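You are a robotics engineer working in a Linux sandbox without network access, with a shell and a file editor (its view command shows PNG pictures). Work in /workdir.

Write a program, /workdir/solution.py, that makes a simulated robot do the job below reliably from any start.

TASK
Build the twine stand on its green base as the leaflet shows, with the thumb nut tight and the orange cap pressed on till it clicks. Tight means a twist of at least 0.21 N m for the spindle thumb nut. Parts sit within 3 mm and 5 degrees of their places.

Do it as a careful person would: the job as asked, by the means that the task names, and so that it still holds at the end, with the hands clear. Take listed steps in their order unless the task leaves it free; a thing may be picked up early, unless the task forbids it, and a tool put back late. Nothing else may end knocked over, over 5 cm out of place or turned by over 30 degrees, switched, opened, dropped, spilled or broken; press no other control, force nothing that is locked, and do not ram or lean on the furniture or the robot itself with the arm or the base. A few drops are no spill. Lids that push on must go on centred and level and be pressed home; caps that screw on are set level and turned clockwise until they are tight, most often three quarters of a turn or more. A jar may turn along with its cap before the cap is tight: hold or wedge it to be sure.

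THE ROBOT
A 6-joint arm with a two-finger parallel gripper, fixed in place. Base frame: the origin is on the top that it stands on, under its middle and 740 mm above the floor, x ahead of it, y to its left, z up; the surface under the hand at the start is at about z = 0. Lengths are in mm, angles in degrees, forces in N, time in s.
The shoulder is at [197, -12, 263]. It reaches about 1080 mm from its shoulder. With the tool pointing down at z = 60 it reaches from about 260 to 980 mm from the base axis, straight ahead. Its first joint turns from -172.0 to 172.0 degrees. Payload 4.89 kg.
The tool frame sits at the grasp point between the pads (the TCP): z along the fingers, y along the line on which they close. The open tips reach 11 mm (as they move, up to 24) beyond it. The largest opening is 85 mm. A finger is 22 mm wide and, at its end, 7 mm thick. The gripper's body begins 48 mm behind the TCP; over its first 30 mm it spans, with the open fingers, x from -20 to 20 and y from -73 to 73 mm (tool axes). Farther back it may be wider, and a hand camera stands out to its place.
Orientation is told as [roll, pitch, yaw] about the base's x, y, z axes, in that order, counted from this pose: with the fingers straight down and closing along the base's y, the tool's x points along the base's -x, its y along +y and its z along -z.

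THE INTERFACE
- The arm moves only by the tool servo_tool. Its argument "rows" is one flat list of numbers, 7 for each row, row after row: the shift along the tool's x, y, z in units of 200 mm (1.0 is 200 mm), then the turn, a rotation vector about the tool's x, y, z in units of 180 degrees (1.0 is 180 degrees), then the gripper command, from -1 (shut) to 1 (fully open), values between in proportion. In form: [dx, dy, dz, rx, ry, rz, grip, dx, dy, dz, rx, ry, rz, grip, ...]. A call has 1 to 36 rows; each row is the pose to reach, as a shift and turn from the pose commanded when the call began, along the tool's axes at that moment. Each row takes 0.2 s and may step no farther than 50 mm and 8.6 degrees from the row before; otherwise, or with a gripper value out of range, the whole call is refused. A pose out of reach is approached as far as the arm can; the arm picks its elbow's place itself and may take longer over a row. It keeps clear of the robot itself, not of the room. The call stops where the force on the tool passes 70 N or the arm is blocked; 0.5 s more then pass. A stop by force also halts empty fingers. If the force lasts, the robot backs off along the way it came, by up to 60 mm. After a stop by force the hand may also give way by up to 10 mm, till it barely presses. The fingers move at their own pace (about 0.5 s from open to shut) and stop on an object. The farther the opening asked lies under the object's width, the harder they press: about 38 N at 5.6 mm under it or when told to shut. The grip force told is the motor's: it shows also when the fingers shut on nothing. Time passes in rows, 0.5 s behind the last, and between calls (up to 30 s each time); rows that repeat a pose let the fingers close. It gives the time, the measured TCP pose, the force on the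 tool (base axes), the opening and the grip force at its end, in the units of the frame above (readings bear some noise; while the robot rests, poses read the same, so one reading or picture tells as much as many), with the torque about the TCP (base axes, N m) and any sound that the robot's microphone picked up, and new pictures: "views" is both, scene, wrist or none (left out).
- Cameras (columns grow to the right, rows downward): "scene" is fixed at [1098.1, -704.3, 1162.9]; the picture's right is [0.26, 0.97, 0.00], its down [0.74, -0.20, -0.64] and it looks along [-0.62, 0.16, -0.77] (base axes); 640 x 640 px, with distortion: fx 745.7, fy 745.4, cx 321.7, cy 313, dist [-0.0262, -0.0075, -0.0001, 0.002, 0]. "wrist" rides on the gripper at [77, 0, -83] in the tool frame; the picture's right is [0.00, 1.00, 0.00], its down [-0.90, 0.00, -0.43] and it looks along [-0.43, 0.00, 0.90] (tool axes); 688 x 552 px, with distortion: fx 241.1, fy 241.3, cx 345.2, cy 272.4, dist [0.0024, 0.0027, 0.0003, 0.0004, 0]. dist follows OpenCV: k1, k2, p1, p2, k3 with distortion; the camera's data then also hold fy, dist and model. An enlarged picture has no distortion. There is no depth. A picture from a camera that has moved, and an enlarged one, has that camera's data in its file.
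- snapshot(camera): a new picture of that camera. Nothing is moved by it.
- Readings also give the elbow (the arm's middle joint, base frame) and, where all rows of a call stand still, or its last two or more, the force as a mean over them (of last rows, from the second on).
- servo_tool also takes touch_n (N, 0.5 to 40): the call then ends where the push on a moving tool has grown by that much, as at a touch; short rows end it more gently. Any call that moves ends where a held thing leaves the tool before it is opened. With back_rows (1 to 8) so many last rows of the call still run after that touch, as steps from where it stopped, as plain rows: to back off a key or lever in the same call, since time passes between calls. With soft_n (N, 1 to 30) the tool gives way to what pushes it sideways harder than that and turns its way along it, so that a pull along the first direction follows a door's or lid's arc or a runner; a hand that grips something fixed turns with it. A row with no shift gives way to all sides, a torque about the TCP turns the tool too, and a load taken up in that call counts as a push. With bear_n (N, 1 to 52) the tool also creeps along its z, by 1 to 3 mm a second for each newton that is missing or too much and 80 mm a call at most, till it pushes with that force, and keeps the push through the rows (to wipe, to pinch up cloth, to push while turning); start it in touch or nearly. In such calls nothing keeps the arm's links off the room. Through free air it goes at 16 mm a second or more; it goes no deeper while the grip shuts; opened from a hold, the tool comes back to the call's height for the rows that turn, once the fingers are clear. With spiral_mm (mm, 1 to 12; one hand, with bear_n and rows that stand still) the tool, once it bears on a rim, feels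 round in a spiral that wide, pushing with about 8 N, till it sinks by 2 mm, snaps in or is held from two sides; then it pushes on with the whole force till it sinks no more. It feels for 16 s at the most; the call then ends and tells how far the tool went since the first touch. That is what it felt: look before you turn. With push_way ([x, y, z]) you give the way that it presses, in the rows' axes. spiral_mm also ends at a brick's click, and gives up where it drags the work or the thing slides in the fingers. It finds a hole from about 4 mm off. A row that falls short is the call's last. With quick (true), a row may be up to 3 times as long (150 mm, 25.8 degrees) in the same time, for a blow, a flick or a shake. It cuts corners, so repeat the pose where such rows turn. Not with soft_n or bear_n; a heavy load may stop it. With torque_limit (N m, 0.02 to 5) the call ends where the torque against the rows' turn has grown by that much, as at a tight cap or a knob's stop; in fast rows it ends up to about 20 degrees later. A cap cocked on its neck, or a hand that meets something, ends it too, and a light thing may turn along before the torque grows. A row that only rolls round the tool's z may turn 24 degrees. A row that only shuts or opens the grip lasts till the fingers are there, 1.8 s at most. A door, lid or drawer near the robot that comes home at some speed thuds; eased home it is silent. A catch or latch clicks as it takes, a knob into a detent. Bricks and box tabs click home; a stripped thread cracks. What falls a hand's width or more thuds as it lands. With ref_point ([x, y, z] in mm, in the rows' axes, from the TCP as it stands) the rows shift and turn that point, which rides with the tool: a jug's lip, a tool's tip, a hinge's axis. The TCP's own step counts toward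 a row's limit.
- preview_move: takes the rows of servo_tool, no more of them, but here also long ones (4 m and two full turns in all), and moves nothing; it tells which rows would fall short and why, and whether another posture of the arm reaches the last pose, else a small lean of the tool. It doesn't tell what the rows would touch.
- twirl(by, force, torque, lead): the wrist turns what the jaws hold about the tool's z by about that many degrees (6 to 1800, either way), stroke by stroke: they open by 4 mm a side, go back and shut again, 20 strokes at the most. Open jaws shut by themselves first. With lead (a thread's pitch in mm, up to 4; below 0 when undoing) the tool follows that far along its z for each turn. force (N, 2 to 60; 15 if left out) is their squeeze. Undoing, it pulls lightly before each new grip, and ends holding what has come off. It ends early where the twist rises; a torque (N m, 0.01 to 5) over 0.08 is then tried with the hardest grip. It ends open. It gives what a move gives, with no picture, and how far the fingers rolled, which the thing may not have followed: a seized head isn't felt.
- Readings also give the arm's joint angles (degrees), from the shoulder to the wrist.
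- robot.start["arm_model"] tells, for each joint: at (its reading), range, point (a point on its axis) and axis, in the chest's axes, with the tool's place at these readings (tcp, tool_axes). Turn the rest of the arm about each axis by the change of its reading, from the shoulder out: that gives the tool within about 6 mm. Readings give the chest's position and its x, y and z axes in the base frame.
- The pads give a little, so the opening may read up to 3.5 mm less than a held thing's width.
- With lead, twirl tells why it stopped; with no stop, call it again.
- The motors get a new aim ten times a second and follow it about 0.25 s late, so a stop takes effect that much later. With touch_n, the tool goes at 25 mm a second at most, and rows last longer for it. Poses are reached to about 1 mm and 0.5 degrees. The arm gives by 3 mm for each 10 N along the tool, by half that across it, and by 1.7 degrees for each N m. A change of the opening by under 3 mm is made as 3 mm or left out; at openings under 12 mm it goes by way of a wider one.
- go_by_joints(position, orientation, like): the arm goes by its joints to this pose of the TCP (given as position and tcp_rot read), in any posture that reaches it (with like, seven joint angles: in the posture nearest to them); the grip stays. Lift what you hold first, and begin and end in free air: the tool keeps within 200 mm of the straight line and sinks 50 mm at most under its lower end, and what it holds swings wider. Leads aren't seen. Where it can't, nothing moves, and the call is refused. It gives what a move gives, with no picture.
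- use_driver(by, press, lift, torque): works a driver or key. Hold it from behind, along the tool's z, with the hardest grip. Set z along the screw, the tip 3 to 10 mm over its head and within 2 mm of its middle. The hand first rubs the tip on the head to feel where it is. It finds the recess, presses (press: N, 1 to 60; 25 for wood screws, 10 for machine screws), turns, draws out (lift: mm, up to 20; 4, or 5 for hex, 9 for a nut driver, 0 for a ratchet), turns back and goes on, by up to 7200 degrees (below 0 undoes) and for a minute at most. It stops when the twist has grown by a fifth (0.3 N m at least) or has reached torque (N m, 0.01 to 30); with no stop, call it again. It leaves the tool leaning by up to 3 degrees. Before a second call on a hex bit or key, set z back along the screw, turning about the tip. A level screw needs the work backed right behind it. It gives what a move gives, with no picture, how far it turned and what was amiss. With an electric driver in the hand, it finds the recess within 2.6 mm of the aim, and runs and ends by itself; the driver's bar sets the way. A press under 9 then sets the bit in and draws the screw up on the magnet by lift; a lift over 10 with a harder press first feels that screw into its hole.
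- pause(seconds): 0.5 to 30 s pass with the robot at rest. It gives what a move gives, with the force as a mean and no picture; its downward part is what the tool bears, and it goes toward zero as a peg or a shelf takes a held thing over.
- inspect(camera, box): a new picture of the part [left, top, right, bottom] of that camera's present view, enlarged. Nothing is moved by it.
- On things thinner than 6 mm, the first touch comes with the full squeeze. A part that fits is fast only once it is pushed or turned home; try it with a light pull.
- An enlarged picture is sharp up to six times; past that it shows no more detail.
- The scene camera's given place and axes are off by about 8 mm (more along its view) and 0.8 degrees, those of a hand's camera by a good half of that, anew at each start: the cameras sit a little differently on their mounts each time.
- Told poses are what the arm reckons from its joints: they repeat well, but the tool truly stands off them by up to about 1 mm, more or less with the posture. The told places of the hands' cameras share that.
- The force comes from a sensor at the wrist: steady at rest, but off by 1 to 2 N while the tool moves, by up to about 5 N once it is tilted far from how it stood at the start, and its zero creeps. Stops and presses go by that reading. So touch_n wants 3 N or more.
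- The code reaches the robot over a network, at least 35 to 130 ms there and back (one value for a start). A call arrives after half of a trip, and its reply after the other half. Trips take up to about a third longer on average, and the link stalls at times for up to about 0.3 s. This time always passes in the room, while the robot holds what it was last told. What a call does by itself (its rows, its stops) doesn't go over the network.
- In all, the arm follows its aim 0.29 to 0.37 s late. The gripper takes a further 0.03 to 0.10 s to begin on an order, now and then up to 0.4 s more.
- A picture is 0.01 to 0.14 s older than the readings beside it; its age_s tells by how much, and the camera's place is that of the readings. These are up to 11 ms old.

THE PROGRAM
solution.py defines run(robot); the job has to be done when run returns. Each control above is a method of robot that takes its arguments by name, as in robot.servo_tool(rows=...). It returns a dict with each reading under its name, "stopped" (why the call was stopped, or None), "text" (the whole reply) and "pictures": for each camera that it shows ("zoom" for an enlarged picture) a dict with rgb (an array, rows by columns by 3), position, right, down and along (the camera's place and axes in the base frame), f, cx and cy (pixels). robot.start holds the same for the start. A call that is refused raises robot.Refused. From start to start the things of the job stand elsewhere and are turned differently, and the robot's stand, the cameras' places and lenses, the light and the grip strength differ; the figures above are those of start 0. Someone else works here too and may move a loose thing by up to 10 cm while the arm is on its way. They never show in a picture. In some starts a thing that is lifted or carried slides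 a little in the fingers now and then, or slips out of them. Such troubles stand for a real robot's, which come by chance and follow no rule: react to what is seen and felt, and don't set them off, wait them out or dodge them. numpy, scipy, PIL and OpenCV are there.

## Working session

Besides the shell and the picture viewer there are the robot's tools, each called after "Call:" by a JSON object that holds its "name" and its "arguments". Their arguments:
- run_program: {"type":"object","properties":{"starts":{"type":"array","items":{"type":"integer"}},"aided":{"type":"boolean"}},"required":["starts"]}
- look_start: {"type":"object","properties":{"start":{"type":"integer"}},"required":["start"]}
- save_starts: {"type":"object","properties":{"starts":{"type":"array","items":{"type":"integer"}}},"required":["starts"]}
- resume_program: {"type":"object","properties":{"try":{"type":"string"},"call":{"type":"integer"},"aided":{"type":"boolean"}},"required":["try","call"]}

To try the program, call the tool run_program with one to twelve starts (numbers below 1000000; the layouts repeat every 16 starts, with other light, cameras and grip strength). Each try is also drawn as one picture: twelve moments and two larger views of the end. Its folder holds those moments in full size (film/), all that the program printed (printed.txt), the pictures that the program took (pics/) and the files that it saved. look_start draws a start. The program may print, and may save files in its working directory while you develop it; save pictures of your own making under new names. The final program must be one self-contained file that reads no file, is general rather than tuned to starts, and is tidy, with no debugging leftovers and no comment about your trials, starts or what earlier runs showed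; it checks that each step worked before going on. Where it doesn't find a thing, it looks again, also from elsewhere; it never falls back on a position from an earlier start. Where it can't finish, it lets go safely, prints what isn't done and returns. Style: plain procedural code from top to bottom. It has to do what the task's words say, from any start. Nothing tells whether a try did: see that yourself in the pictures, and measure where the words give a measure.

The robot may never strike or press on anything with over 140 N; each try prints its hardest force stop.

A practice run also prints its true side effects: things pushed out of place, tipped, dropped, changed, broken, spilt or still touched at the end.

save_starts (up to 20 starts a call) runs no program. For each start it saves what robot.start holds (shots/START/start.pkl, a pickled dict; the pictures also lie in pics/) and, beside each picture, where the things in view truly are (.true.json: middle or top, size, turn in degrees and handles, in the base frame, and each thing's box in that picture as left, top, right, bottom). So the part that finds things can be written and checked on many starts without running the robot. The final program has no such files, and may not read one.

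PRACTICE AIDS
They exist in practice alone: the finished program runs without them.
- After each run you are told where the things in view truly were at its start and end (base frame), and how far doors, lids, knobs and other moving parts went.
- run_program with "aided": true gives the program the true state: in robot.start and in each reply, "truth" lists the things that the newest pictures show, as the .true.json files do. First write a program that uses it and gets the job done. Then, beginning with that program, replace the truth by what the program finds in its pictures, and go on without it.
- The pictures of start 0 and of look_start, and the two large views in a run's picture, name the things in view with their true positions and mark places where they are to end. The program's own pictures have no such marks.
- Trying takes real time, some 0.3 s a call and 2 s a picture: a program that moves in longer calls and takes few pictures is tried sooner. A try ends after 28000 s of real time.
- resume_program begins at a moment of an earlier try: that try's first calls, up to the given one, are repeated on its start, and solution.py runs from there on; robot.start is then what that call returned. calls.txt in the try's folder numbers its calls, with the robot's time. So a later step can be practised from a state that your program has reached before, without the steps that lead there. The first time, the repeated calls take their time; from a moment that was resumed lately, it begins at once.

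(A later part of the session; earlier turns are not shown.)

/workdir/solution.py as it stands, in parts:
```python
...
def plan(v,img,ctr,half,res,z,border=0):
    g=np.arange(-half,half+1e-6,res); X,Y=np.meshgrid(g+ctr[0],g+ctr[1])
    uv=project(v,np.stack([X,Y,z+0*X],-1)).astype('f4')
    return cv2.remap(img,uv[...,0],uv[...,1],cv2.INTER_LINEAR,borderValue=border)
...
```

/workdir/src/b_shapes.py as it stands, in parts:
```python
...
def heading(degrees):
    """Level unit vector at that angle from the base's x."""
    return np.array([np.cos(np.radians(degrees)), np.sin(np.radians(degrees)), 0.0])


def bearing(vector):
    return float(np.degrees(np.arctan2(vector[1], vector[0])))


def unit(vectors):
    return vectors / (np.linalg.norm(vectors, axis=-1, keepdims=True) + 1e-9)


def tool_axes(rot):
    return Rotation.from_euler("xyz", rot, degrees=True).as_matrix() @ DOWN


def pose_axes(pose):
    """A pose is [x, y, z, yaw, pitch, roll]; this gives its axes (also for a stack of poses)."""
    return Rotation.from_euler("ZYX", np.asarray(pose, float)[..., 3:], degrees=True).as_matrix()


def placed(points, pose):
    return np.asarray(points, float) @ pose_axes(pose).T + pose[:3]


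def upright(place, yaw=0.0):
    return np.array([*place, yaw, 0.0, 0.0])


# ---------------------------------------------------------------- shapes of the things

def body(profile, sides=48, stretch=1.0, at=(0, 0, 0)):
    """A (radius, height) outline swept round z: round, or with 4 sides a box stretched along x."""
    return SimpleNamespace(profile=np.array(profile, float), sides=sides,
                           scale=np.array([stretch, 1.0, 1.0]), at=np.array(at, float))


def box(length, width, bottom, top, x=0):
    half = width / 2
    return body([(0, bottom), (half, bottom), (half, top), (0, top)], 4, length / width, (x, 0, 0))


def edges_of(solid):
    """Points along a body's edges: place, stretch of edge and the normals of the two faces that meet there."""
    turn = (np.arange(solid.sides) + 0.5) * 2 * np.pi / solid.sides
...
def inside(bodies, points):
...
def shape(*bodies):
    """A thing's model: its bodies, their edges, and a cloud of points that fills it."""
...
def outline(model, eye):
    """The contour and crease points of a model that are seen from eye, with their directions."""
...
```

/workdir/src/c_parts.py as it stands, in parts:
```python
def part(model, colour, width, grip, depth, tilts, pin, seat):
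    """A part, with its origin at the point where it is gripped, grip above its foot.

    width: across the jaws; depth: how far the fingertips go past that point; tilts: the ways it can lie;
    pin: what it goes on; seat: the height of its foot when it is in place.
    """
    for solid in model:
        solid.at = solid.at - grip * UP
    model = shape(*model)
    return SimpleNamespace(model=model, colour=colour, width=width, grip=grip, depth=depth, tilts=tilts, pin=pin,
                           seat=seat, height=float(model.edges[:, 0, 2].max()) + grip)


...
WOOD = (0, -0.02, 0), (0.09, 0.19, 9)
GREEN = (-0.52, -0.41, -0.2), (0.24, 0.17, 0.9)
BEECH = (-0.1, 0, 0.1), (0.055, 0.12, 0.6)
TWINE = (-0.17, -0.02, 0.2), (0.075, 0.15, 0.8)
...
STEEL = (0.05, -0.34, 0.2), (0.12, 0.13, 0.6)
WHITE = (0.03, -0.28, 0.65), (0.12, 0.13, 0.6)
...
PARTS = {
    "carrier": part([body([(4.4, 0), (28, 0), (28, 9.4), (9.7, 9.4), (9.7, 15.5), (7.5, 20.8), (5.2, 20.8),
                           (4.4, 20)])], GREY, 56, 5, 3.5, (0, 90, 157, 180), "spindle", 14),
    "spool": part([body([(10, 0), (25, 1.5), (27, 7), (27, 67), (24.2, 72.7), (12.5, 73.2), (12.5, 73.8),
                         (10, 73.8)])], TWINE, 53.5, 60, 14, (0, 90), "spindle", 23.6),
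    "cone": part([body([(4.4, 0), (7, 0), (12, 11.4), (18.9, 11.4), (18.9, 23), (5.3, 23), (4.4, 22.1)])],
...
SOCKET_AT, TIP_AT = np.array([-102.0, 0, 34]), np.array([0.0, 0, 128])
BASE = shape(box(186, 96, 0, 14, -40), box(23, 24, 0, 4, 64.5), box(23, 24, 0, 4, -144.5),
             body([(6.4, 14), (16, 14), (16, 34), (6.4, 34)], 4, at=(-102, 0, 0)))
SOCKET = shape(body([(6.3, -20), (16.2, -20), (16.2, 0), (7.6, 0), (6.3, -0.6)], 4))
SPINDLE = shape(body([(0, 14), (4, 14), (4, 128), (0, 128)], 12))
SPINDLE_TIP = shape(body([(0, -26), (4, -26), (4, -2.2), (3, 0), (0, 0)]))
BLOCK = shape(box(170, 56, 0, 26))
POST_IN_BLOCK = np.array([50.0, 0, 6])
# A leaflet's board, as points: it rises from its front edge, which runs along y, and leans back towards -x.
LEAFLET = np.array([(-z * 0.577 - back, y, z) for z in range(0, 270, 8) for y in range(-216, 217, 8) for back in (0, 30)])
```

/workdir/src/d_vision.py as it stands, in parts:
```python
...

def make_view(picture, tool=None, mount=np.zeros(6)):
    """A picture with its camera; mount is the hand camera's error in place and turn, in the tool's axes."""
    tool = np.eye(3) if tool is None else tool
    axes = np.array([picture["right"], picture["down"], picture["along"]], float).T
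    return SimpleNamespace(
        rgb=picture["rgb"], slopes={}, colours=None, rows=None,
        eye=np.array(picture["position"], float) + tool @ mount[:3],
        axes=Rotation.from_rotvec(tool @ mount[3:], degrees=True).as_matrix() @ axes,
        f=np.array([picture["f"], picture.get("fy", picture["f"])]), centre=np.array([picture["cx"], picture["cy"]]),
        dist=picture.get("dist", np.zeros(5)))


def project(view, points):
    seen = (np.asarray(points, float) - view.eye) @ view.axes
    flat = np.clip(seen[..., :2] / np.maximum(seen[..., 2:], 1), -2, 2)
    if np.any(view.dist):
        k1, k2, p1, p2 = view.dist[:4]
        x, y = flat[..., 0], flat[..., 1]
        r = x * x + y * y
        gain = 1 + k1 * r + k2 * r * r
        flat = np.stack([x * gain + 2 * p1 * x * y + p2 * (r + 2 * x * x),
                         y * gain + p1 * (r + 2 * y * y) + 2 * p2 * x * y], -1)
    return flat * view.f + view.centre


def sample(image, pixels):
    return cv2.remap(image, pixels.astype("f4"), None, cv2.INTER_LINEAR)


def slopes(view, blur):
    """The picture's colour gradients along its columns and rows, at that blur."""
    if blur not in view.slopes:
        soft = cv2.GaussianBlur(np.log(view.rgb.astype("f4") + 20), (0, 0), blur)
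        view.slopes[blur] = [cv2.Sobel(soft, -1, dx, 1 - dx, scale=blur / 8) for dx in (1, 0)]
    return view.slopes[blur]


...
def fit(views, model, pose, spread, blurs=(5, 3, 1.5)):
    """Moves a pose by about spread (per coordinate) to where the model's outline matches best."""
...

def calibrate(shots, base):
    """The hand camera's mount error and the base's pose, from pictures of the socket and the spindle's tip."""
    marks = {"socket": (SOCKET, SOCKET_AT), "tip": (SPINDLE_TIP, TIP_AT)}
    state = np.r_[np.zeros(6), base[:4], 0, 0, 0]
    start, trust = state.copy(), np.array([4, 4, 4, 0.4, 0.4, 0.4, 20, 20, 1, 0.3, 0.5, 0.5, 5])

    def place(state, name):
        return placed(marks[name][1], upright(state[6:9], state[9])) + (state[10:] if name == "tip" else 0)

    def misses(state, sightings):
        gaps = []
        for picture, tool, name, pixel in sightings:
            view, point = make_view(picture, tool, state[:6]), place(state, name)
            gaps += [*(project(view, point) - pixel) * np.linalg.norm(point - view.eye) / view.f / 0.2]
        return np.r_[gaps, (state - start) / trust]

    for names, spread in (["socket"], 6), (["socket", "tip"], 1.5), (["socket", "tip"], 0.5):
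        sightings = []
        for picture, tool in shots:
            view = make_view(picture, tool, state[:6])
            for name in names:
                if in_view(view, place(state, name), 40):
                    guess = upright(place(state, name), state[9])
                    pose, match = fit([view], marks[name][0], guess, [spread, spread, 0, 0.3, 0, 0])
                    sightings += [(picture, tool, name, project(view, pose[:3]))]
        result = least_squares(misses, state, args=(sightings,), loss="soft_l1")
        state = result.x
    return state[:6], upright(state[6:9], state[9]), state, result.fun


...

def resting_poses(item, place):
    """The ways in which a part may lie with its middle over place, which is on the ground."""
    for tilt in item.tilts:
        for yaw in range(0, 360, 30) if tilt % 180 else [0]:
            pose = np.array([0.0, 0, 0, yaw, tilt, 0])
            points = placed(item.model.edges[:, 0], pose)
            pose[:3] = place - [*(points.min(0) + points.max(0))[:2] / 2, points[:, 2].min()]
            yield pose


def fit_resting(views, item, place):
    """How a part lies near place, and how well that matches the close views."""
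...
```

```bash
cd /workdir; cat > src/a_head.py <<'E'
"""Builds the twine stand: finds each part with the hand camera, sets it in its place and checks it there.

Lengths are in mm and angles in degrees. A pose is [x, y, z, yaw, pitch, roll]. The hand's pose has its origin at
the TCP, its z from the fingers up to the wrist, and the camera on its -x side.
"""
from types import SimpleNamespace

import cv2
import numpy as np
from scipy.optimize import least_squares
from scipy.spatial import cKDTree
from scipy.spatial.transform import Rotation

UP = np.array([0.0, 0.0, 1.0])
DOWN = np.diag([-1.0, 1.0, -1.0])
SHOULDER = np.array([60.0, 0.0, 263.0])


class Setback(Exception):
    """A step did not work out."""

E
python3 - <<'E'
s=open('/workdir/src/b_shapes.py').read()
a=s.index('def tool_axes'); b=s.index('# ---------------------------------------------------------------- shapes')
s=s[:a]+'''def pose_axes(pose):
    """The axes of a pose, or of each in a stack of poses."""
    return Rotation.from_euler("ZYX", np.asarray(pose, float)[..., 3:], degrees=True).as_matrix()


def placed(points, pose):
    return np.asarray(points, float) @ pose_axes(pose).T + pose[:3]


def upright(place, yaw=0.0):
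    return np.array([*place, yaw, 0.0, 0.0])


def raised(pose, height):
    return pose + [0, 0, height, 0, 0, 0]


def apart(a, b):
    """The level distance between two places."""
    return float(np.linalg.norm(np.subtract(a[:2], b[:2])))


def slant(axes):
    """How far the z of these axes is from straight up."""
    return float(np.degrees(np.arccos(np.clip(axes[2, 2], -1, 1))))


'''+s[b:]
open('/workdir/src/b_shapes.py','w').write(s)

s=open('/workdir/src/d_vision.py').read()
a=s.index('def make_view'); b=s.index('def project')
s=s[:a]+'''def make_view(picture, hand=None, rows=None):
    """A picture with its camera. hand: the pose of the hand that carries it; rows: how many are free of fingers."""
    eye = np.array(picture["position"], float)
    axes = np.array([picture["right"], picture["down"], picture["along"]], float).T
    return SimpleNamespace(rgb=picture["rgb"], hand=hand, rows=rows, told=(eye, axes), eye=eye, axes=axes, cache={},
                           f=np.array([picture["f"], picture.get("fy", picture["f"])]),
                           centre=np.array([picture["cx"], picture["cy"]]), dist=picture.get("dist", np.zeros(5)))


def remount(view, mount):
    """Corrects a hand camera's view for the error of its mount: a shift and a turn in the hand's axes."""
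    axes = pose_axes(view.hand)
    view.eye = view.told[0] + axes @ mount[:3]
    view.axes = Rotation.from_rotvec(axes @ mount[3:], degrees=True).as_matrix() @ view.told[1]
    return view


'''+s[b:]
s=s.replace('view.slopes','view.cache')
a=s.index('def calibrate'); b=s.index('def resting_poses')
s=s[:a]+'''def calibrate(sights, base):
    """The camera's mount error and the base's pose, from (view, model, place on the base) of socket and tip."""
    start = state = np.r_[np.zeros(6), base[:4]]
    trust = np.array([4, 4, 4, 0.4, 0.4, 0.4, 20, 20, 0.3, 2])

    def misses(state, marks):
        gaps = []
        for view, place, pixel in marks:
            point = placed(place, upright(state[6:9], state[9]))
            distance = np.linalg.norm(point - remount(view, state[:6]).eye)
            gaps += [*(project(view, point) - pixel) / view.f * distance / (0.1 + 0.001 * distance)]
        return np.r_[gaps, (state - start) / trust]

    for spread in 6, 1.2, 0.5:
        marks = []
        for view, model, place in sights:
            if model is SOCKET or spread < 2:
                guess = upright(placed(place, upright(state[6:9], state[9])), state[9])
                pose, _ = fit([remount(view, state[:6])], model, guess, [spread, spread, 0, 0.3, 0, 0])
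                marks += [(view, place, project(view, pose[:3]))]
        state = least_squares(misses, state, args=(marks,), loss="soft_l1").x
    return state[:6], upright(state[6:9], state[9]), float(np.median(np.abs(misses(state, marks)[:-len(state)])))


def colours(view):
    """Per pixel, in logs and against the wooden top: magenta over green, red over blue, and brightness."""
    if "colours" not in view.cache:
        level = np.log(cv2.GaussianBlur(view.rgb[:view.rows].astype("f4"), (0, 0), 1) + 4)
        tint = level @ np.array([[1, -2, 1], [0.5, 0, -0.5], [0, 1, 0]], "f4").T
        wood = (tint[..., 1] > 0.12) & (np.abs(tint[..., 0]) < 0.3)
        view.cache["colours"] = tint - np.median(tint[wood] if wood.any() else tint.reshape(-1, 3), axis=0)
    return view.cache["colours"]


def likeness(view, colour):
    """Per pixel: how like that colour it is, 0 to 1."""
    if colour not in view.cache:
        middle, stray = np.float32(colour)
        view.cache[colour] = 1 / (1 + np.sum(((colours(view) - middle) / stray) ** 2, -1) ** 3)
    return view.cache[colour]


def grid(centre, half, cell, height):
    steps = np.arange(-(half // cell), half // cell + 1) * cell
    x, y = np.meshgrid(steps + centre[0], steps + centre[1])
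    return np.stack([x, y, np.full(x.shape, float(height))], -1)


def plan_map(views, points, *wanted):
    """How like one of those colours a grid's points look, as a mean over the views; and how many views show them."""
    total, count = 0, 0
    for view in views:
        pixel, like = project(view, points), np.max([likeness(view, colour) for colour in wanted], axis=0)
        total, count = total + sample(like, pixel), count + sample(np.ones_like(like), pixel)
    return total / np.maximum(count, 1), count


def mean_over(image, mask):
    return cv2.filter2D(image, -1, mask.astype("f4") / mask.sum(), borderType=cv2.BORDER_CONSTANT)


def spot(views, patch, centre, half, shun=()):
    """The best place for a patch of colour with table round it: its match, and its pose on the table.

    patch: its colour, its height, and a disc's diameter or a rectangle's length and width. Places near the points
    in shun are passed over.
    """
    colour, height, *size = patch
    cell, gap = 2 if max(size) < 50 else 4, 2 + height / 5
    points, offsets = grid(centre, half + max(size) / 2, cell, height), grid((0, 0), max(size) * 0.6 + 24, cell, 0)
    like, _ = plan_map(views, points, colour)
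    ground, _ = plan_map(views, points, *(other for other in (WOOD, BEECH, GREEN) if other != colour))
    allowed, best = np.linalg.norm(points[..., :2] - centre[:2], axis=-1) < half, (-1, None)
    if len(shun):
        allowed &= np.isinf(cKDTree(np.array(shun)[:, :2]).query(points[..., :2], distance_upper_bound=20)[0])
    for yaw in range(0, 180, 4) if len(size) == 2 else [0]:
        local = np.abs(offsets @ pose_axes(upright((0, 0, 0), yaw)))[..., :2]
        out = np.max(local - np.array(size) / 2, -1) if len(size) == 2 else np.linalg.norm(local, axis=-1) - size[0] / 2
        match = allowed * mean_over(like, out < -1) * mean_over(ground * (1 - like), (out > gap) & (out < gap + 10))
        if match.max() > best[0]:
            best = float(match.max()), upright(points.reshape(-1, 3)[match.argmax()] * [1, 1, 0], yaw)
    return best


def find_leaflets(views, centre):
    """The poses of the leaflets' front edges: long white strips with bare table before them and at their ends."""
    points, offsets = grid(centre, 750, 5, 3), grid((0, 0), 250, 5, 0)
    white, _ = plan_map(views, points, WHITE)
    wood, _ = plan_map(views, points, WOOD, BEECH)
    matches, yaws = [], np.arange(0, 360, 3)
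    for yaw in yaws:
        x, y, _ = np.moveaxis(offsets @ pose_axes(upright((0, 0, 0), yaw)), -1, 0)
        strip, ends = np.abs(y) < 210, (np.abs(np.abs(y) - 228) < 15) & (np.abs(x + 8) < 8)
        matches += [mean_over(white, strip & (np.abs(x + 8) < 8)) * mean_over(wood, strip & (np.abs(x - 8) < 8))
                    * np.minimum(mean_over(wood, ends & (y > 0)), mean_over(wood, ends & (y < 0)))]
    match, turn, found = np.max(matches, 0), yaws[np.argmax(matches, 0)], []
    while match.max() > 0.15:
        found += [upright(points.reshape(-1, 3)[match.argmax()] * [1, 1, 0], turn.flat[match.argmax()])]
        match[np.linalg.norm(points - found[-1][:3], axis=-1) < 350] = 0
    return found


'''+s[b:]
open('/workdir/src/d_vision.py','w').write(s)

s=open('/workdir/src/c_parts.py').read()
s=s.replace('''    model = shape(*model)
    return SimpleNamespace(model=model, colour=colour, width=width, grip=grip, depth=depth, tilts=tilts, pin=pin,
                           seat=seat, height=float(model.edges[:, 0, 2].max()) + grip)''','''    model = shape(*model)
    height = float(model.edges[:, 0, 2].max()) + grip
    return SimpleNamespace(model=model, patch=(colour, min(grip + 4, 50), width), width=width, height=height,
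                           grip=grip, depth=depth, tilts=tilts, pin=pin, seat=seat)''')
s=s.replace("POST_IN_BLOCK =","BASE_PATCH, BLOCK_PATCH, LYING_POST_PATCH = (GREEN, 12, 186, 96), (BEECH, 24, 170, 56), (STEEL, 10, 100, 12)\nPOST_IN_BLOCK =")
open('/workdir/src/c_parts.py','w').write(s)
E
cat > src/e_arm.py <<'E'

# ---------------------------------------------------------------- the arm's shape and reach

def fingertip(opening):
    """How far the fingertips reach past the TCP."""
    return float(np.interp(opening, [0, 20, 40, 60, 85], [24.2, 24.3, 22.8, 19.3, 11]))


def posture(hand):
    """The arm at that pose: its first and last joints' angles, its stretch, and points along wrist and forearm."""
    axes = pose_axes(hand)
    wrist = hand[:3] + 242 * axes[:, 2]
    swing = bearing(wrist - SHOULDER) - np.degrees(np.arcsin(134 / max(apart(wrist, SHOULDER), 134)))
    side = heading(swing + 90)
    ahead = unit(np.cross(side, axes[:, 2]))
    bend = wrist - 100 * ahead
    end = bend - 134 * side
    stretch, back = np.linalg.norm(SHOULDER - end), unit(SHOULDER - end)
    cosine = np.clip((392 ** 2 + stretch ** 2 - 425 ** 2) / (2 * 392 * stretch), -1, 1)
    forearm = cosine * back + np.sqrt(1 - cosine ** 2) * np.cross(side, back)
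    links = [wrist, wrist - 50 * ahead, bend, bend - 67 * side, *(end + d * forearm for d in range(0, 400, 65))]
    roll = np.degrees(np.arctan2(axes[:, 1] @ ahead, axes[:, 0] @ ahead))
    return SimpleNamespace(swing=swing, roll=roll, stretch=stretch, links=np.array(links), back=back)


def reachable(hand):
    arm = posture(hand)
    return 230 < arm.stretch < 808 and abs(arm.roll) < 168


def within_reach(hand):
    """The pose, drawn in towards the arm's foot as far as need be."""
    hand = hand.copy()
    while posture(hand).stretch > 808 and apart(hand, SHOULDER) > 400:
        hand[:2] -= 2 * unit(hand[:2] - SHOULDER[:2])
    return hand


def unwound(hand):
    """The same pose, with the yaw counted so that the last joint stays within its range."""
    arm = posture(hand)
    return hand + [0, 0, 0, 360 * np.round((arm.swing - arm.roll - hand[3]) / 360), 0, 0]


def arm_balls(hand, opening):
    """Balls that cover the hand and the lower arm: their centres, their radii, and the gaps they should keep."""
    face, tip = opening / 2, -fingertip(opening)
    finger = [(x, face + 3.5, tip + z, 3.5, 5) for x in (-7.5, 0, 7.5) for z in (3.5, 10)]
    finger += [(x, face + y, tip + z, r, 7) for x in (-5, 5) for y, z, r in ((5, 20, 6), (6, 31, 7), (12, 45, 11))]
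    finger += [(0, face + 18, tip + 56, 15, 8), (0, face / 2 + 30, tip + 78, 20, 8), (0, 22, 68, 20, 8)]
    balls = finger + [(x, -y, *rest) for x, y, *rest in finger] + [(0, 0, z, 42, 10) for z in (92, 130, 170, 205)]
    balls = np.array(balls + [(0, 0, 68, 20, 6), (36, 0, 115, 30, 10), (-48, 0, 110, 24, 10), (-80, 0, 100, 34, 10)])
    links = posture(hand).links
    return (np.vstack([placed(balls[:, :3], hand), links]), np.r_[balls[:, 3], np.full(len(links), 52)],
            np.r_[balls[:, 4], np.full(len(links), 25)])


def crowding(hand, opening, obstacles):
    """0 where the arm keeps all its gaps at that pose, 1 where it touches something, and more beyond."""
    centres, radii, margins = arm_balls(hand, opening)
    gaps = obstacles.query(centres, distance_upper_bound=80)[0] - radii
    over_table = (centres[:, 2] - radii) * np.where(radii > 10, 1, margins)
    return float(np.max(np.maximum(0, 1 - np.minimum(gaps, over_table) / margins)))


def obstacles_for(job, without=None):
    """Everything known to stand on the table, but for the part of that name."""
    clouds = [placed(BASE.cloud, job.base), placed(SPINDLE.cloud, job.base), job.clutter]
    clouds += [placed(LEAFLET, pose) for pose in job.leaflets]
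    clouds += [placed(model_of(name).cloud, pose) for name, pose in job.poses.items() if name != without]
    return cKDTree(np.vstack(clouds), balanced_tree=False)


def model_of(name):
    return BLOCK if name == "block" else PARTS[name].model


def best_pose(job, options, obstacles=None):
    """Of (cost, hand pose) options, the pose within reach that is cheapest with its crowding and its wrist turn."""
    obstacles = obstacles or obstacles_for(job, job.held)
    scored = [(cost + 100 * crowding(hand, job.opening, obstacles) ** 2 + abs(unwound(hand)[3] - job.hand[3]) / 100, k)
              for k, (cost, hand) in enumerate(options) if reachable(hand)]
    if not scored:
        raise Setback("the place is out of reach")
    return options[min(scored)[1]][1]


# ---------------------------------------------------------------- moving and looking

def note(job, reply):
    """Takes in a reply's readings."""
    job.reply, job.width = reply, reply["width"]
    job.hand = unwound(np.array([*reply["position"], *reply["tcp_rot"][::-1]], float))
    job.force = np.array(reply.get("mean force", reply["force"]), float)
    return reply


def steps_to(start, end, step=45):
    count = int(max(1, np.ceil(np.linalg.norm(end[:3] - start[:3]) / step), np.ceil(np.abs(end - start)[3:].sum() / 8)))
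    return [start + (end - start) * k / count for k in range(1, count + 1)]


def follow(job, route, **options):
    """Moves the hand through these poses, counted from where it stands. False where the move was stopped."""
    start = job.hand
    for first in range(0, len(route), 36):
        tool, rows = pose_axes(start) @ DOWN, []
        for pose in route[first:first + 36]:
            turn = Rotation.from_matrix(tool.T @ pose_axes(pose) @ DOWN).as_rotvec()
            rows += [*(pose[:3] - start[:3]) @ tool / 200, *turn / np.pi, job.opening / 42.5 - 1]
        if note(job, job.robot.servo_tool(rows=[float(value) for value in rows], **options))["stopped"]:
            return False
        start = pose
    return True


def glide(job, hand, step=45, **options):
    return follow(job, steps_to(job.hand, unwound(hand), step) + ([] if options else [unwound(hand)]), **options)


def shift(job, vector, step=10, **options):
    return glide(job, job.hand + [*vector, 0, 0, 0], step, **options)


def set_jaws(job, opening):
    job.opening = min(opening, 85)
    follow(job, [job.hand])


def travel(job, hand):
    """Goes up, across and down to a pose, at the lowest level where the way is clear."""
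    hand, obstacles, routes = unwound(hand), obstacles_for(job, job.held), []
    for level in job.level + np.array([0, 40, 80, 130]):
        corners = [job.hand, *(np.r_[end[:2], max(end[2], level), end[3:]] for end in (job.hand, hand)), hand]
        corners[1:3] = [within_reach(corner) for corner in corners[1:3]]
        route = [pose for a, b in zip(corners, corners[1:]) for pose in steps_to(a, b)]
        across = steps_to(corners[1], corners[2], 20)
        routes += [(max(crowding(pose, job.opening, obstacles) for pose in across), len(routes), route)]
        if routes[-1][0] < 0.3:
            break
    if not follow(job, min(routes)[2] + [hand]) or np.linalg.norm(job.hand[:3] - hand[:3]) > 8:
        raise Setback("the arm did not get through: " + str(job.reply["stopped"]))


def swing_out(job, hand):
    """From wherever the arm starts to a high pose, with the wrist going round the arm's foot."""
    ends = []
    for pose in job.hand, unwound(hand):
        swing, wrist = posture(pose).swing, pose[:3] + 242 * pose_axes(pose)[:, 2] - SHOULDER
        ends += [np.r_[swing, wrist @ heading(swing), wrist[2], pose[3:]]]
    route = []
    for way in np.linspace(*ends, 37)[1:]:
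        wrist = SHOULDER + way[1] * heading(way[0]) + 134 * heading(way[0] + 90) + way[2] * UP
        pose = np.r_[wrist - 242 * pose_axes(way)[:, 2], way[3:]]
        route += steps_to(route[-1] if route else job.hand, pose)
    if not follow(job, route):
        raise Setback("the arm did not get out over the table")


def wide_view(job):
    return remount(make_view(job.robot.snapshot(camera="wrist")["pictures"]["wrist"], job.hand, 290), job.mount)


def close_view(job, point, radius):
    """An enlarged picture of the ball of that radius round a point."""
    lens, axes = job.lens, pose_axes(job.hand)
    eye = job.hand[:3] + axes @ (lens.eye + job.mount[:3])
    camera = SimpleNamespace(eye=eye, axes=axes @ lens.axes, f=lens.f, centre=lens.centre, dist=lens.dist)
    size = np.array(lens.rgb.shape[1::-1])
    half = size * np.clip(lens.f[0] * radius / max((point - eye) @ camera.axes[:, 2], 1) / size[1], 1 / 12, 0.45)
    middle = np.clip(project(camera, point), half, size - half)
    reply = job.robot.inspect(camera="wrist", box=[int(value) for value in (*middle - half, *middle + half)])
    return remount(make_view(reply["pictures"]["zoom"], job.hand), job.mount)


def go_look(job, point, height, ahead, yaw=None):
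    """Brings the TCP to that height, and that far past a point: at 77 the camera is straight over it."""
    options = []
    for turn in range(0, 360, 20) if yaw is None else yaw + np.arange(-180, 180, 20):
        hand = upright([*(point[:3] + ahead * heading(turn))[:2], height], turn)
        options += [(apart(hand, within_reach(hand)) / 4 + (0 if yaw is None else abs(turn - yaw) / 4), within_reach(hand))]
    travel(job, best_pose(job, options))

E
cat > src/f_find.py <<'E'

# ---------------------------------------------------------------- finding things

def find_base(job):
    """Finds the base from the scene camera, then from above; if it isn't there, looks round the arm for it."""
    scene = make_view(job.robot.start["pictures"]["scene"])
    places = [spot([scene], BASE_PATCH, SHOULDER, 1100)[1][:3]]
    places += [SHOULDER + 600 * heading(bearing(places[0]) + turn) for turn in (0, -30, 30, -60, 60)]
    shift(job, UP * max(0, 335 - job.hand[2]), 30)
    for place in places:
        swing_out(job, within_reach(upright([*place[:2], 330], bearing(place))))
        match, rough = spot([wide_view(job)], BASE_PATCH, place, 400)
        if match > 0.35:
            glide(job, within_reach(upright([*(rough[:3] + 77 * heading(job.hand[3]))[:2], 330], job.hand[3])))
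            view = close_view(job, rough[:3], 160)
            ends = [upright(rough[:3] + 40 * heading(yaw), yaw) for yaw in (rough[3], rough[3] + 180)]
            job.base, _ = max((fit([view], BASE, end, [4, 4, 0, 2, 0, 0]) for end in ends), key=lambda found: found[1])
            return
    raise Setback("the green base was not found")


def survey(job, radius=170):
    """Wide views from high up, in a ring round the base."""
    centre, first, views = placed([-40, 0, 0], job.base), job.hand[3], []
    for turn in -150, -90, -30, 30, 90, 150:
        yaw = posture(upright(centre)).swing + turn
        hand = within_reach(upright([*(centre + (77 - radius) * heading(yaw))[:2], 325], yaw))
        if reachable(hand):
            travel(job, hand)
            views += [wide_view(job)]
    return views


def sight_base(job):
    """Looks closely at the spindle and the socket from three sides, which also tells how the camera is mounted."""
    for _ in range(3):
        sights, swing = [], posture(job.base).swing
        tip, socket = placed(TIP_AT, job.base), placed(SOCKET_AT, job.base)
        for yaw in swing + np.array([120, 0, -120]):
            go_look(job, socket, 160, 77, yaw)
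            sights += [(close_view(job, socket, 40), SOCKET, SOCKET_AT)]
            go_look(job, socket, 160, 0, yaw)
            sights += [(close_view(job, socket, 40), SOCKET, SOCKET_AT)]
            for ahead in 77, 0:
                go_look(job, tip, 160, ahead, yaw)
                sights += [(close_view(job, tip, 25), SPINDLE_TIP, TIP_AT)]
        job.mount, job.base, miss = calibrate(sights, job.base)
        if miss < 2:
            return
    raise Setback("the spindle and the socket could not be made out")


def ground_under(job, place):
    """The height of what a thing at that place would lie on."""
    for model, pose, top in (BASE, job.base, 14), (BLOCK, job.poses.get("block"), 26):
        if pose is not None and inside(model.bodies, (np.array([[*place[:2], top - 2]]) - pose[:3]) @ pose_axes(pose))[0]:
            return float(top)
    return 0.0


def loose_things(job):
    return ["block"] + [name for name in PARTS if name not in job.done and name not in (job.held, "post")]


def spot_thing(job, views, name, centre, half):
    """Looks for a thing's colour near centre and notes roughly where it is. False if it isn't seen there."""
    shun = list(job.false_leads.get(name, []))
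    if name == "spool" and "block" in job.poses:
        shun += list(placed(BLOCK.cloud[::10], job.poses["block"]))
    if name == "weight" and "carrier" in job.poses:
        shun += [job.poses["carrier"][:3]]
    patch = {"block": BLOCK_PATCH, "post": LYING_POST_PATCH}.get(name) or PARTS[name].patch
    match, pose = spot(views, patch, centre, half, shun)
    if match < (0.4 if name == "block" else 0.2):
        return False
    if name == "block":
        pose, _ = fit(views, BLOCK, pose, [2, 2, 0, 1.5, 0, 0], (2, 1.5))
        job.poses[name] = pose
        if job.post_in_block:
            ends = [upright(placed(POST_IN_BLOCK + PARTS["post"].grip * UP, end), end[3])
                    for end in (pose, pose + [0, 0, 0, 180, 0, 0])]
            fits = [fit(views, PARTS["post"].model, end, [1, 1, 0, 0, 0, 0], (1.5,)) for end in ends]
            job.poses["post"] = max(fits, key=lambda found: found[1])[0]
    elif name not in job.poses or apart(pose, job.poses[name]) > 12:
        job.poses[name] = raised(pose, ground_under(job, pose) + PARTS[name].grip)
    return True


def note_clutter(job, views, centre, half):
    """Marks as obstacles whatever these views show there that is neither table nor a known thing."""
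    points = grid(centre, half, 4, 0)
    job.clutter = job.clutter[np.max(np.abs(job.clutter[:, :2] - centre[:2]), axis=1) > half]
    odd = np.ones(points.shape[:2], bool)
    for view in views:
        plain, seen = plan_map([view], points, WOOD, BEECH, TWINE, GREEN)
        odd &= (plain < 0.3) | (seen < 0.9)
    odd &= plan_map(views, points, WOOD)[1] > 0.9
    places = points[cv2.morphologyEx(odd.astype("u1"), cv2.MORPH_OPEN, np.ones((3, 3))) > 0]
    known = np.vstack([placed(BASE.cloud, job.base), *(placed(LEAFLET, pose) for pose in job.leaflets),
                       *(placed(model_of(name).cloud, pose) for name, pose in job.poses.items())])
    places = places[cKDTree(known[:, :2]).query(places[:, :2])[0] > 9]
    job.clutter = np.vstack([job.clutter, *(places + height * UP for height in range(4, 65, 10))])


def look_around(job, radius=170):
    """Surveys the table and notes where the leaflets, the block and the loose parts are."""
    views, centre = survey(job, radius), placed([-40, 0, 0], job.base)
    job.leaflets = find_leaflets(views, centre) or job.leaflets
    for name in loose_things(job) + ([] if job.post_in_block or "post" in job.done else ["post"]):
        spot_thing(job, views, name, centre, 350 + radius)
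    return views


def locate(job, name):
    """Looks closely at a loose part and notes exactly how it lies; searches the table if it isn't where it was."""
    item = PARTS[name]
    for attempt in range(6):
        if name not in job.poses:
            look_around(job, 170 + 40 * attempt)
        if name not in job.poses:
            continue
        place = job.poses[name][:3]
        go_look(job, place, 250, 77)
        wide = [wide_view(job)]
        go_look(job, place, 250, 77, job.hand[3] + (90 if posture(job.hand).roll > 0 else -90))
        wide += [wide_view(job)]
        for other in loose_things(job):
            if other in job.poses and apart(job.poses[other], place) < 150 and other != name:
                spot_thing(job, wide, other, job.poses[other], 110)
        if (name == "post" and job.post_in_block) or spot_thing(job, wide, name, place, 130):
            pose, views = job.poses[name], []
            top = max(155, pose[2] + item.height - item.grip + 45)
            for ahead, turn in (77, 0), (0, -70 if posture(job.hand).roll < 0 else 70):
                go_look(job, pose, top, ahead, job.hand[3] + turn)
                views += [close_view(job, pose[:3], 25 + max(item.width, item.height) * 0.6)]
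            if name == "post" and job.post_in_block:
                pose, match = fit(views, item.model, pose, [2, 2, 0.5, 2, 0.7, 0.7])
            else:
                pose, match = fit_resting(views, item, np.array([*pose[:2], ground_under(job, pose)]))
            if match > 0.38:
                job.poses[name] = pose
                note_clutter(job, wide, pose, 130)
                return
            job.false_leads.setdefault(name, []).append(job.poses[name][:3])
        del job.poses[name]
    raise Setback(f"the {name} was not found")

E
cat > src/g_work.py <<'E'

# ---------------------------------------------------------------- picking up

def grasp_options(job, name, opening):
    """The ways to take a part as it lies: (cost, the hand's pose, the part's pose in the hand)."""
    item, pose, options = PARTS[name], job.poses[name], []
    obstacles, floor = obstacles_for(job, name), ground_under(job, pose) + 1.5
    for spin in range(0, 360, 90 if name == "post" else 15):
        for pitch in 0, 8, -8, 15, -15, 25, -25, 35, -35, 45, -45:
            axes = pose_axes(pose) @ pose_axes([0, 0, 0, spin, -pitch, 0])
            if slant(axes) > 50:
                continue
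            corner = 11 * abs(axes[2, 0]) + (item.width / 2 + 7) * abs(axes[2, 1])
            depth = min(item.depth, (pose[2] - floor - corner) / axes[2, 2])
            rise = fingertip(item.width) - depth
            hand = np.r_[pose[:3] + rise * axes[:, 2], Rotation.from_matrix(axes).as_euler("ZYX", degrees=True)]
            above = np.r_[hand[:3] + 30 * axes[:, 2], hand[3:]]
            if depth > -2 and reachable(hand) and reachable(raised(above, 40)):
                tight = max(crowding(hand, opening, obstacles), crowding(above, opening, obstacles),
                            crowding(hand, item.width, obstacles))
                cost = 100 * tight ** 2 + slant(axes) / 2 + abs(pitch) / 2 + abs(hand[5]) + 3 * (item.depth - depth)
                options += [(cost + abs(unwound(hand)[3] - job.hand[3]) / 100, hand, np.array([0, 0, -rise, 0, pitch, 0]))]
    return options


def pick_up(job, name):
    """Finds a part, grips it and lifts it."""
    item = PARTS[name]
    locate(job, name)
    plans = [(cost + extra, item.width + room, hand, in_hand) for room, extra in ((16, 0), (7, 8))
             for cost, hand, in_hand in grasp_options(job, name, item.width + room)]
    if not plans:
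        raise Setback(f"the {name} can't be gripped as it lies")
    cost, job.opening, hand, in_hand = min(plans, key=lambda plan: plan[0])
    axis, pose = pose_axes(hand)[:, 2], job.poses[name]
    clear = item.height - item.grip + item.depth + 20
    travel(job, within_reach(np.r_[hand[:3] + 30 * axis + max(clear - 30, 0) * UP, hand[3:]]))
    view = close_view(job, pose[:3], 25 + max(item.width, item.height) * 0.6)
    seen, match = fit([view], item.model, pose, [1, 1, 0, 0, 0, 0], (3, 1.5))
    if match < 0.36 or apart(seen, pose) > 5:
        raise Setback(f"the {name} has been moved")
    hand[:2] += seen[:2] - pose[:2]
    glide(job, np.r_[hand[:3] + 30 * axis, hand[3:]], 20)
    glide(job, hand, 5, touch_n=6)
    if np.linalg.norm(job.hand[:3] - hand[:3]) > 3:
        shift(job, 40 * axis)
        raise Setback(f"the fingers met something beside the {name}")
    set_jaws(job, 0)
    if abs(job.width - item.width) > 2.5:
        set_jaws(job, item.width + 16)
        shift(job, 40 * axis)
        raise Setback(f"the fingers missed the {name}")
    in_hand[:3] = (seen[:3] - job.hand[:3]) @ pose_axes(job.hand) * [1, 0, 1]
    job.held, job.in_hand = name, in_hand
    del job.poses[name]
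    job.post_in_block &= name != "post"
    glide(job, within_reach(raised(job.hand, 35)), 7)
    check_grip(job)


def check_grip(job):
    """Makes sure that the part is still held, and sees how it sits in the fingers now."""
    item = PARTS[job.held]
    follow(job, [job.hand])
    if abs(job.width - item.width) > 4:
        raise Setback(f"the {job.held} slipped out of the fingers")
    axes = pose_axes(job.hand)
    middle = placed(placed([0, 0, item.height / 2 - item.grip], job.in_hand), job.hand)
    view = close_view(job, middle, 12 + max(item.width, item.height) * 0.55)
    view.eye, view.axes = (view.eye - job.hand[:3]) @ axes, axes.T @ view.axes
    still, match = fit([view], item.model, job.in_hand, [0.5, 0.3, 0, 0, 0.5 * (job.held == "post"), 0], (3, 1.5))
    slid, better = fit([view], item.model, job.in_hand, [4, 0.2, 4, 0, 5, 0], (8, 5, 3, 1.5))
    job.in_hand = slid if better > match + 0.03 else still


# ---------------------------------------------------------------- putting down

def hand_for(job, foot, yaw):
    """The hand's pose that stands the held part upright with its foot at that place."""
    hand = np.array([0, 0, 0, yaw, -job.in_hand[4], 0])
    hand[:3] = foot + PARTS[job.held].grip * UP - pose_axes(hand) @ job.in_hand[:3]
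    return hand


def foot_of(job):
    return placed(placed(-PARTS[job.held].grip * UP, job.in_hand), job.hand)


def let_go(job):
    """Opens the fingers and draws them back."""
    job.held = None
    set_jaws(job, job.width + 12)
    shift(job, 25 * pose_axes(job.hand)[:, 2])


def carry_to(job, foot, yaw):
    """Carries the held part to stand with its foot at that place, and corrects for any slide on the way."""
    travel(job, hand_for(job, foot, yaw))
    for _ in range(3):
        check_grip(job)
        error = np.linalg.norm(foot_of(job) - foot) + abs(job.hand[4] + job.in_hand[4])
        glide(job, hand_for(job, foot, yaw), 10)
        if error < 2.5:
            break


def set_aside(job):
    """Stands the held part on a free piece of table."""
    name, obstacles = job.held, obstacles_for(job)
    places = grid(placed([-40, 0, 0], job.base), 240, 15, 0).reshape(-1, 3)
    room = np.minimum(obstacles.query(places + 10 * UP)[0], job.bare(places))
    merit = np.minimum(room, 90) - np.linalg.norm(places - job.base[:3], axis=1) / 10
    options = [(-merit[k], hand_for(job, places[k], yaw)) for k in np.argsort(-merit)[:30] for yaw in range(0, 360, 30)]
    hand = best_pose(job, options, obstacles)
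    place = placed(placed(-PARTS[name].grip * UP, job.in_hand), hand)
    carry_to(job, place + 20 * UP, hand[3])
    shift(job, -24 * UP, 2, touch_n=3)
    job.poses[name] = upright(place + PARTS[name].grip * UP)
    let_go(job)


def target_of(job, name):
    """The top of what a part goes on or into."""
    pin = PARTS[name].pin
    if pin == "post":
        return placed([0, 0, PARTS["post"].height - PARTS["post"].grip], job.poses["post"])
    return placed(TIP_AT if pin == "spindle" else SOCKET_AT, job.base)


def put_on(job, name):
    """Threads the held part on its pin, or into the socket, and lowers it as far as it goes."""
    item, top = PARTS[name], target_of(job, name)
    yaws = job.base[3] + np.arange(0, 360, 90 if name == "post" else 15)
    deepest = np.array([*top[:2], max(item.seat, top[2] - 40)])
    options = [(abs(posture(hand).roll) / 50, hand) for hand in (hand_for(job, deepest, yaw) for yaw in yaws)
               if reachable(raised(hand, top[2] + 15 - deepest[2]))]
    yaw = best_pose(job, options)[3]
    for attempt in range(3):
        carry_to(job, top + 10 * UP, yaw)
        shift(job, (top[2] + 3 - foot_of(job)[2]) * UP, 4, touch_n=5)
        shift(job, -10 * UP, 1, touch_n=5)
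        if foot_of(job)[2] > top[2] - 3.5:
            follow(job, [job.hand] * 2, bear_n=6, spiral_mm=4 + 2 * attempt, push_way=list(-UP @ pose_axes(job.hand) @ DOWN))
        if foot_of(job)[2] < top[2] - 3.5:
            break
        shift(job, 8 * UP)
    else:
        raise Setback(f"the {name} would not go on")
    obstacles, drop = obstacles_for(job, name), 0
    limit = max(0.8, crowding(job.hand, job.width, obstacles))
    while drop < foot_of(job)[2] - item.seat + 3 and crowding(raised(job.hand, -drop - 1), job.width, obstacles) <= limit:
        drop += 1
    shift(job, -drop * UP, 2, touch_n=5)
    let_go(job)


def height_in_place(job, name):
    """Looks at a part on its pin from two sides: how far it stands above its seat, or None if it isn't there."""
    item, top, views = PARTS[name], target_of(job, name), []
    seated = upright([*top[:2], item.seat + item.grip], job.base[3])
    for turn in 0, 90 if posture(job.hand).roll > 0 else -90:
        go_look(job, top, 175, 0, job.hand[3] + turn)
        views += [close_view(job, seated[:3] + (item.height / 2 - item.grip) * UP, 20 + max(item.width, item.height) * 0.6)]
    sway = 0.7 * (name == "post")
    pose, match = fit(views, item.model, seated, [0.7, 0.7, 3, 0, sway, sway])
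    if match < 0.36 or apart(pose, top) > 4:
        return None
    job.poses[name] = pose
    return pose[2] - seated[2]


def tighten_nut(job):
    """Runs the nut down its thread and makes it tight."""
    item, pose = PARTS["nut"], job.poses["nut"]
    job.opening = item.width + 14
    hand = upright([*job.base[:2], pose[2] + fingertip(item.width) - 3])
    hand = best_pose(job, [(abs(posture(hand + [0, 0, 0, yaw, 0, 0]).roll), hand + [0, 0, 0, yaw, 0, 0]) for yaw in range(0, 360, 15)], obstacles_for(job, "nut"))
    travel(job, raised(hand, 25))
    glide(job, hand, 5, touch_n=6)
    for _ in range(7):
        reply = note(job, job.robot.twirl(by=720, force=15, lead=1.25, torque=0.3))
        if "rose to the torque" in str(reply["stopped"]):
            break
    else:
        raise Setback("the nut did not get tight")
    shift(job, 30 * UP)


def press_cap(job):
    """Presses the cap home with the shut fingertips."""
    item, pose = PARTS["cap"], job.poses["cap"]
    job.opening = 0
    hand = upright([*pose[:2], pose[2] + item.height - item.grip + fingertip(0) + 6])
    travel(job, best_pose(job, [(0, hand + [0, 0, 0, yaw, 0, 0]) for yaw in range(0, 360, 15)]))
    shift(job, -12 * UP, 1, touch_n=3)
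    clicked = False
    while not clicked and job.force[2] < 32 and job.hand[2] > hand[2] - 14:
        follow(job, [raised(job.hand, -1)] * 3)
        clicked = "heard" in job.reply["text"]
    shift(job, 30 * UP)
    if not clicked:
        raise Setback("the cap did not click")


def clear_base(job):
    """Moves parts that lie on the base out of the way of those that go on before them."""
    for name in list(PARTS)[1:]:
        if name in job.poses and name not in job.done and apart(job.poses[name], job.base) < 36 + PARTS[name].width / 2:
            pick_up(job, name)
            set_aside(job)


def install(job, name):
    if name == "carrier":
        clear_base(job)
    pick_up(job, name)
    put_on(job, name)
    height = height_in_place(job, name)
    if height is None or height > 3:
        raise Setback(f"the {name} is not in its place")
    if name == "nut":
        tighten_nut(job)
        height_in_place(job, name)
    if name == "cap":
        press_cap(job)


def start_job(robot):
    job = SimpleNamespace(robot=robot, opening=85, level=175, mount=np.zeros(6), base=None, leaflets=[], poses={},
                          clutter=np.zeros((0, 3)), false_leads={}, post_in_block=True, held=None, in_hand=None, done=[])
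    note(job, robot.start)
    job.lens, axes = make_view(robot.start["pictures"]["wrist"]), pose_axes(job.hand)
    job.lens.eye, job.lens.axes = (job.lens.eye - job.hand[:3]) @ axes, axes.T @ job.lens.axes
    return job


def run(robot):
    job = start_job(robot)
    try:
        find_base(job)
        views = look_around(job)
        sight_base(job)
        job.bare = lambda places: np.full(len(places), 90)
        for name in PARTS:
            for attempt in range(4):
                try:
                    install(job, name)
                    job.done += [name]
                    break
                except Setback as setback:
                    print(setback)
                    if job.held:
                        job.held = None
                    set_jaws(job, 70)
            else:
                raise Setback(f"the {name} could not be fitted")
    except Setback as setback:
        print(setback)
    print("done:", job.done)
E
cat > dev/dbg.py <<'E'


# ================================================================ development hooks
import time as _time, pickle as _pickle
np.set_printoptions(precision=2, suppress=True, linewidth=200)
_J = SimpleNamespace(job=None, n=0, tiles=[], log=[], ctx='', t0=_time.process_time())
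def _wrap(name, before=None, after=None):
    f = globals()[name]
    def g(*a, **k):
        if before: before(*a, **k)
        r = f(*a, **k)
        if after: after(r, *a, **k)
        return r
    globals()[name] = g
def _tile(view, model, p, text, size=300):
    im = np.clip(view.rgb.astype('f4') * 130 / np.median(view.rgb.max(2)), 0, 255).astype('u1')
    pt, _ = outline(model, pose_axes(p).T @ (view.eye - p[:3])); uv = project(view, placed(pt, p))
    c = (uv.min(0) + uv.max(0)) / 2; h = (uv.max(0) - uv.min(0)).max() * .75
    k = size / (2 * h); M = np.array([[k, 0, size / 2 - k * c[0]], [0, k, size / 2 - k * c[1]]])
    im = cv2.warpAffine(im, M, (size, size), flags=cv2.INTER_AREA)
    for q in uv @ M[:, :2].T + M[:, 2]: cv2.circle(im, (int(q[0] * 16), int(q[1] * 16)), 12, (0, 255, 255), -1, cv2.LINE_AA, 4)
    cv2.putText(im, text, (3, 14), 0, .45, (255, 255, 0), 1); _J.tiles.append(im)
def _say(*a): print('[%d %.0fs]' % (_J.n, _J.job.reply['clock']), *a)
def _name(model): return next((n for n, i in PARTS.items() if i.model is model), None)
def _keep(v): return dict(png=cv2.imencode('.png', v.rgb)[1].tobytes(), **{k: x for k, x in vars(v).items() if k not in ('rgb', 'cache')})
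def _after_start(job, robot):
    _J.job = job
    class R:
        start = robot.start; Refused = robot.Refused
        def __getattr__(s, n):
            def f(**k):
                _J.n += 1; r = getattr(robot, n)(**k)
                if 'position' in r and (r['stopped'] or 'heard' in r['text'] or 'short' in r['text'] or n == 'twirl' or 'spiral_mm' in k):
                    print('    call', _J.n, n, {a: b for a, b in k.items() if a != 'rows'}, r['position'], 'F', r['force'], 'w', r['width'], '|', '; '.join(l for l in r['text'].split('\n') if not l.startswith(('clock', 'position', 'tcp_rot', 'force', 'mean force', 'wrist_t', 'width', 'grip_f', 'joint', 'elbow', 'chest'))).replace("the force on the tool changed by as much as was asked; the commanded pose now lies on the row's line, as far along as the tool got", 'TOUCH')[:260])
                return r
            return f
    job.robot = R()
_wrap('start_job', after=_after_start)
import sys as _sys
def _after_fit(r, views, model, pose, spread, blurs=None):
    who = _sys._getframe(2).f_code.co_name
    if who in ('pick_up', 'check_grip', 'height_in_place', 'locate', 'tighten_nut', 'seen_in_place'):
        _say('  fit', who, _name(model), 'd', r[0] - pose, 'm %.2f' % r[1])
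        _tile(views[-1], model, r[0], '%d %s %.2f' % (_J.n, who, r[1]))
        if not _J.log or _J.log[-1]['n'] != _J.n: _J.log.append(dict(n=_J.n, who=who, name=_name(model), views=[_keep(v) for v in views], pose=pose, out=r))
_wrap('fit', after=_after_fit)
def _after_rest(r, views, item, place, *a):
    _say('  resting', _name(item.model), r[0], 'm %.2f' % r[1]); _tile(views[-1], item.model, r[0], '%d rest %.2f' % (_J.n, r[1]))
    _J.log.append(dict(n=_J.n, who='rest', name=_name(item.model), views=[_keep(v) for v in views], pose=place, out=r))
_wrap('fit_resting', after=_after_rest)
_wrap('calibrate', after=lambda r, *a: _say('calibrated', *r))
def _after_around(r, job, *a):
    _say('around', {n: p[:4].round().tolist() for n, p in job.poses.items()}, 'leaflets', [p[:4].round().tolist() for p in job.leaflets])
_wrap('look_around', after=_after_around)
_wrap('survey', after=lambda r, job, *a: _J.log.append(dict(n=_J.n, who='survey', views=[_keep(v) for v in r], base=job.base)))
_wrap('grasp_options', after=lambda r, job, name, opening: _say('  grasp', name, opening, len(r), r and min(r, key=lambda o: o[0])))
_wrap('install', before=lambda job, name, *a: _say('INSTALL', name))
_wrap('let_go', before=lambda job, *a: _say('  let go', job.held, job.held and foot_of(job), 'F', job.force, 'gf', job.reply['grip_force']))
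_run = run
def run(robot):
    try: _run(robot)
    finally:
        T = _J.tiles
        while len(T) % 8: T.append(0 * T[0])
        if T: cv2.imwrite('fits.png', np.vstack([np.hstack(T[i:i + 8]) for i in range(0, len(T), 8)])[..., ::-1])
        _pickle.dump(_J.log, open('log.pkl', 'wb')); print('cpu %.0f' % (_time.process_time() - _J.t0), 'calls', _J.n)
E
cat > mk.sh <<'E'
#!/bin/sh
cd /workdir; cat src/[a-y]_*.py > solution.py; [ "$1" = final ] || cat dev/dbg.py $1 >> solution.py; python3 -c "import solution" && wc -l solution.py
E
chmod +x mk.sh; ./mk.sh
```

```text
1038 solution.py
```

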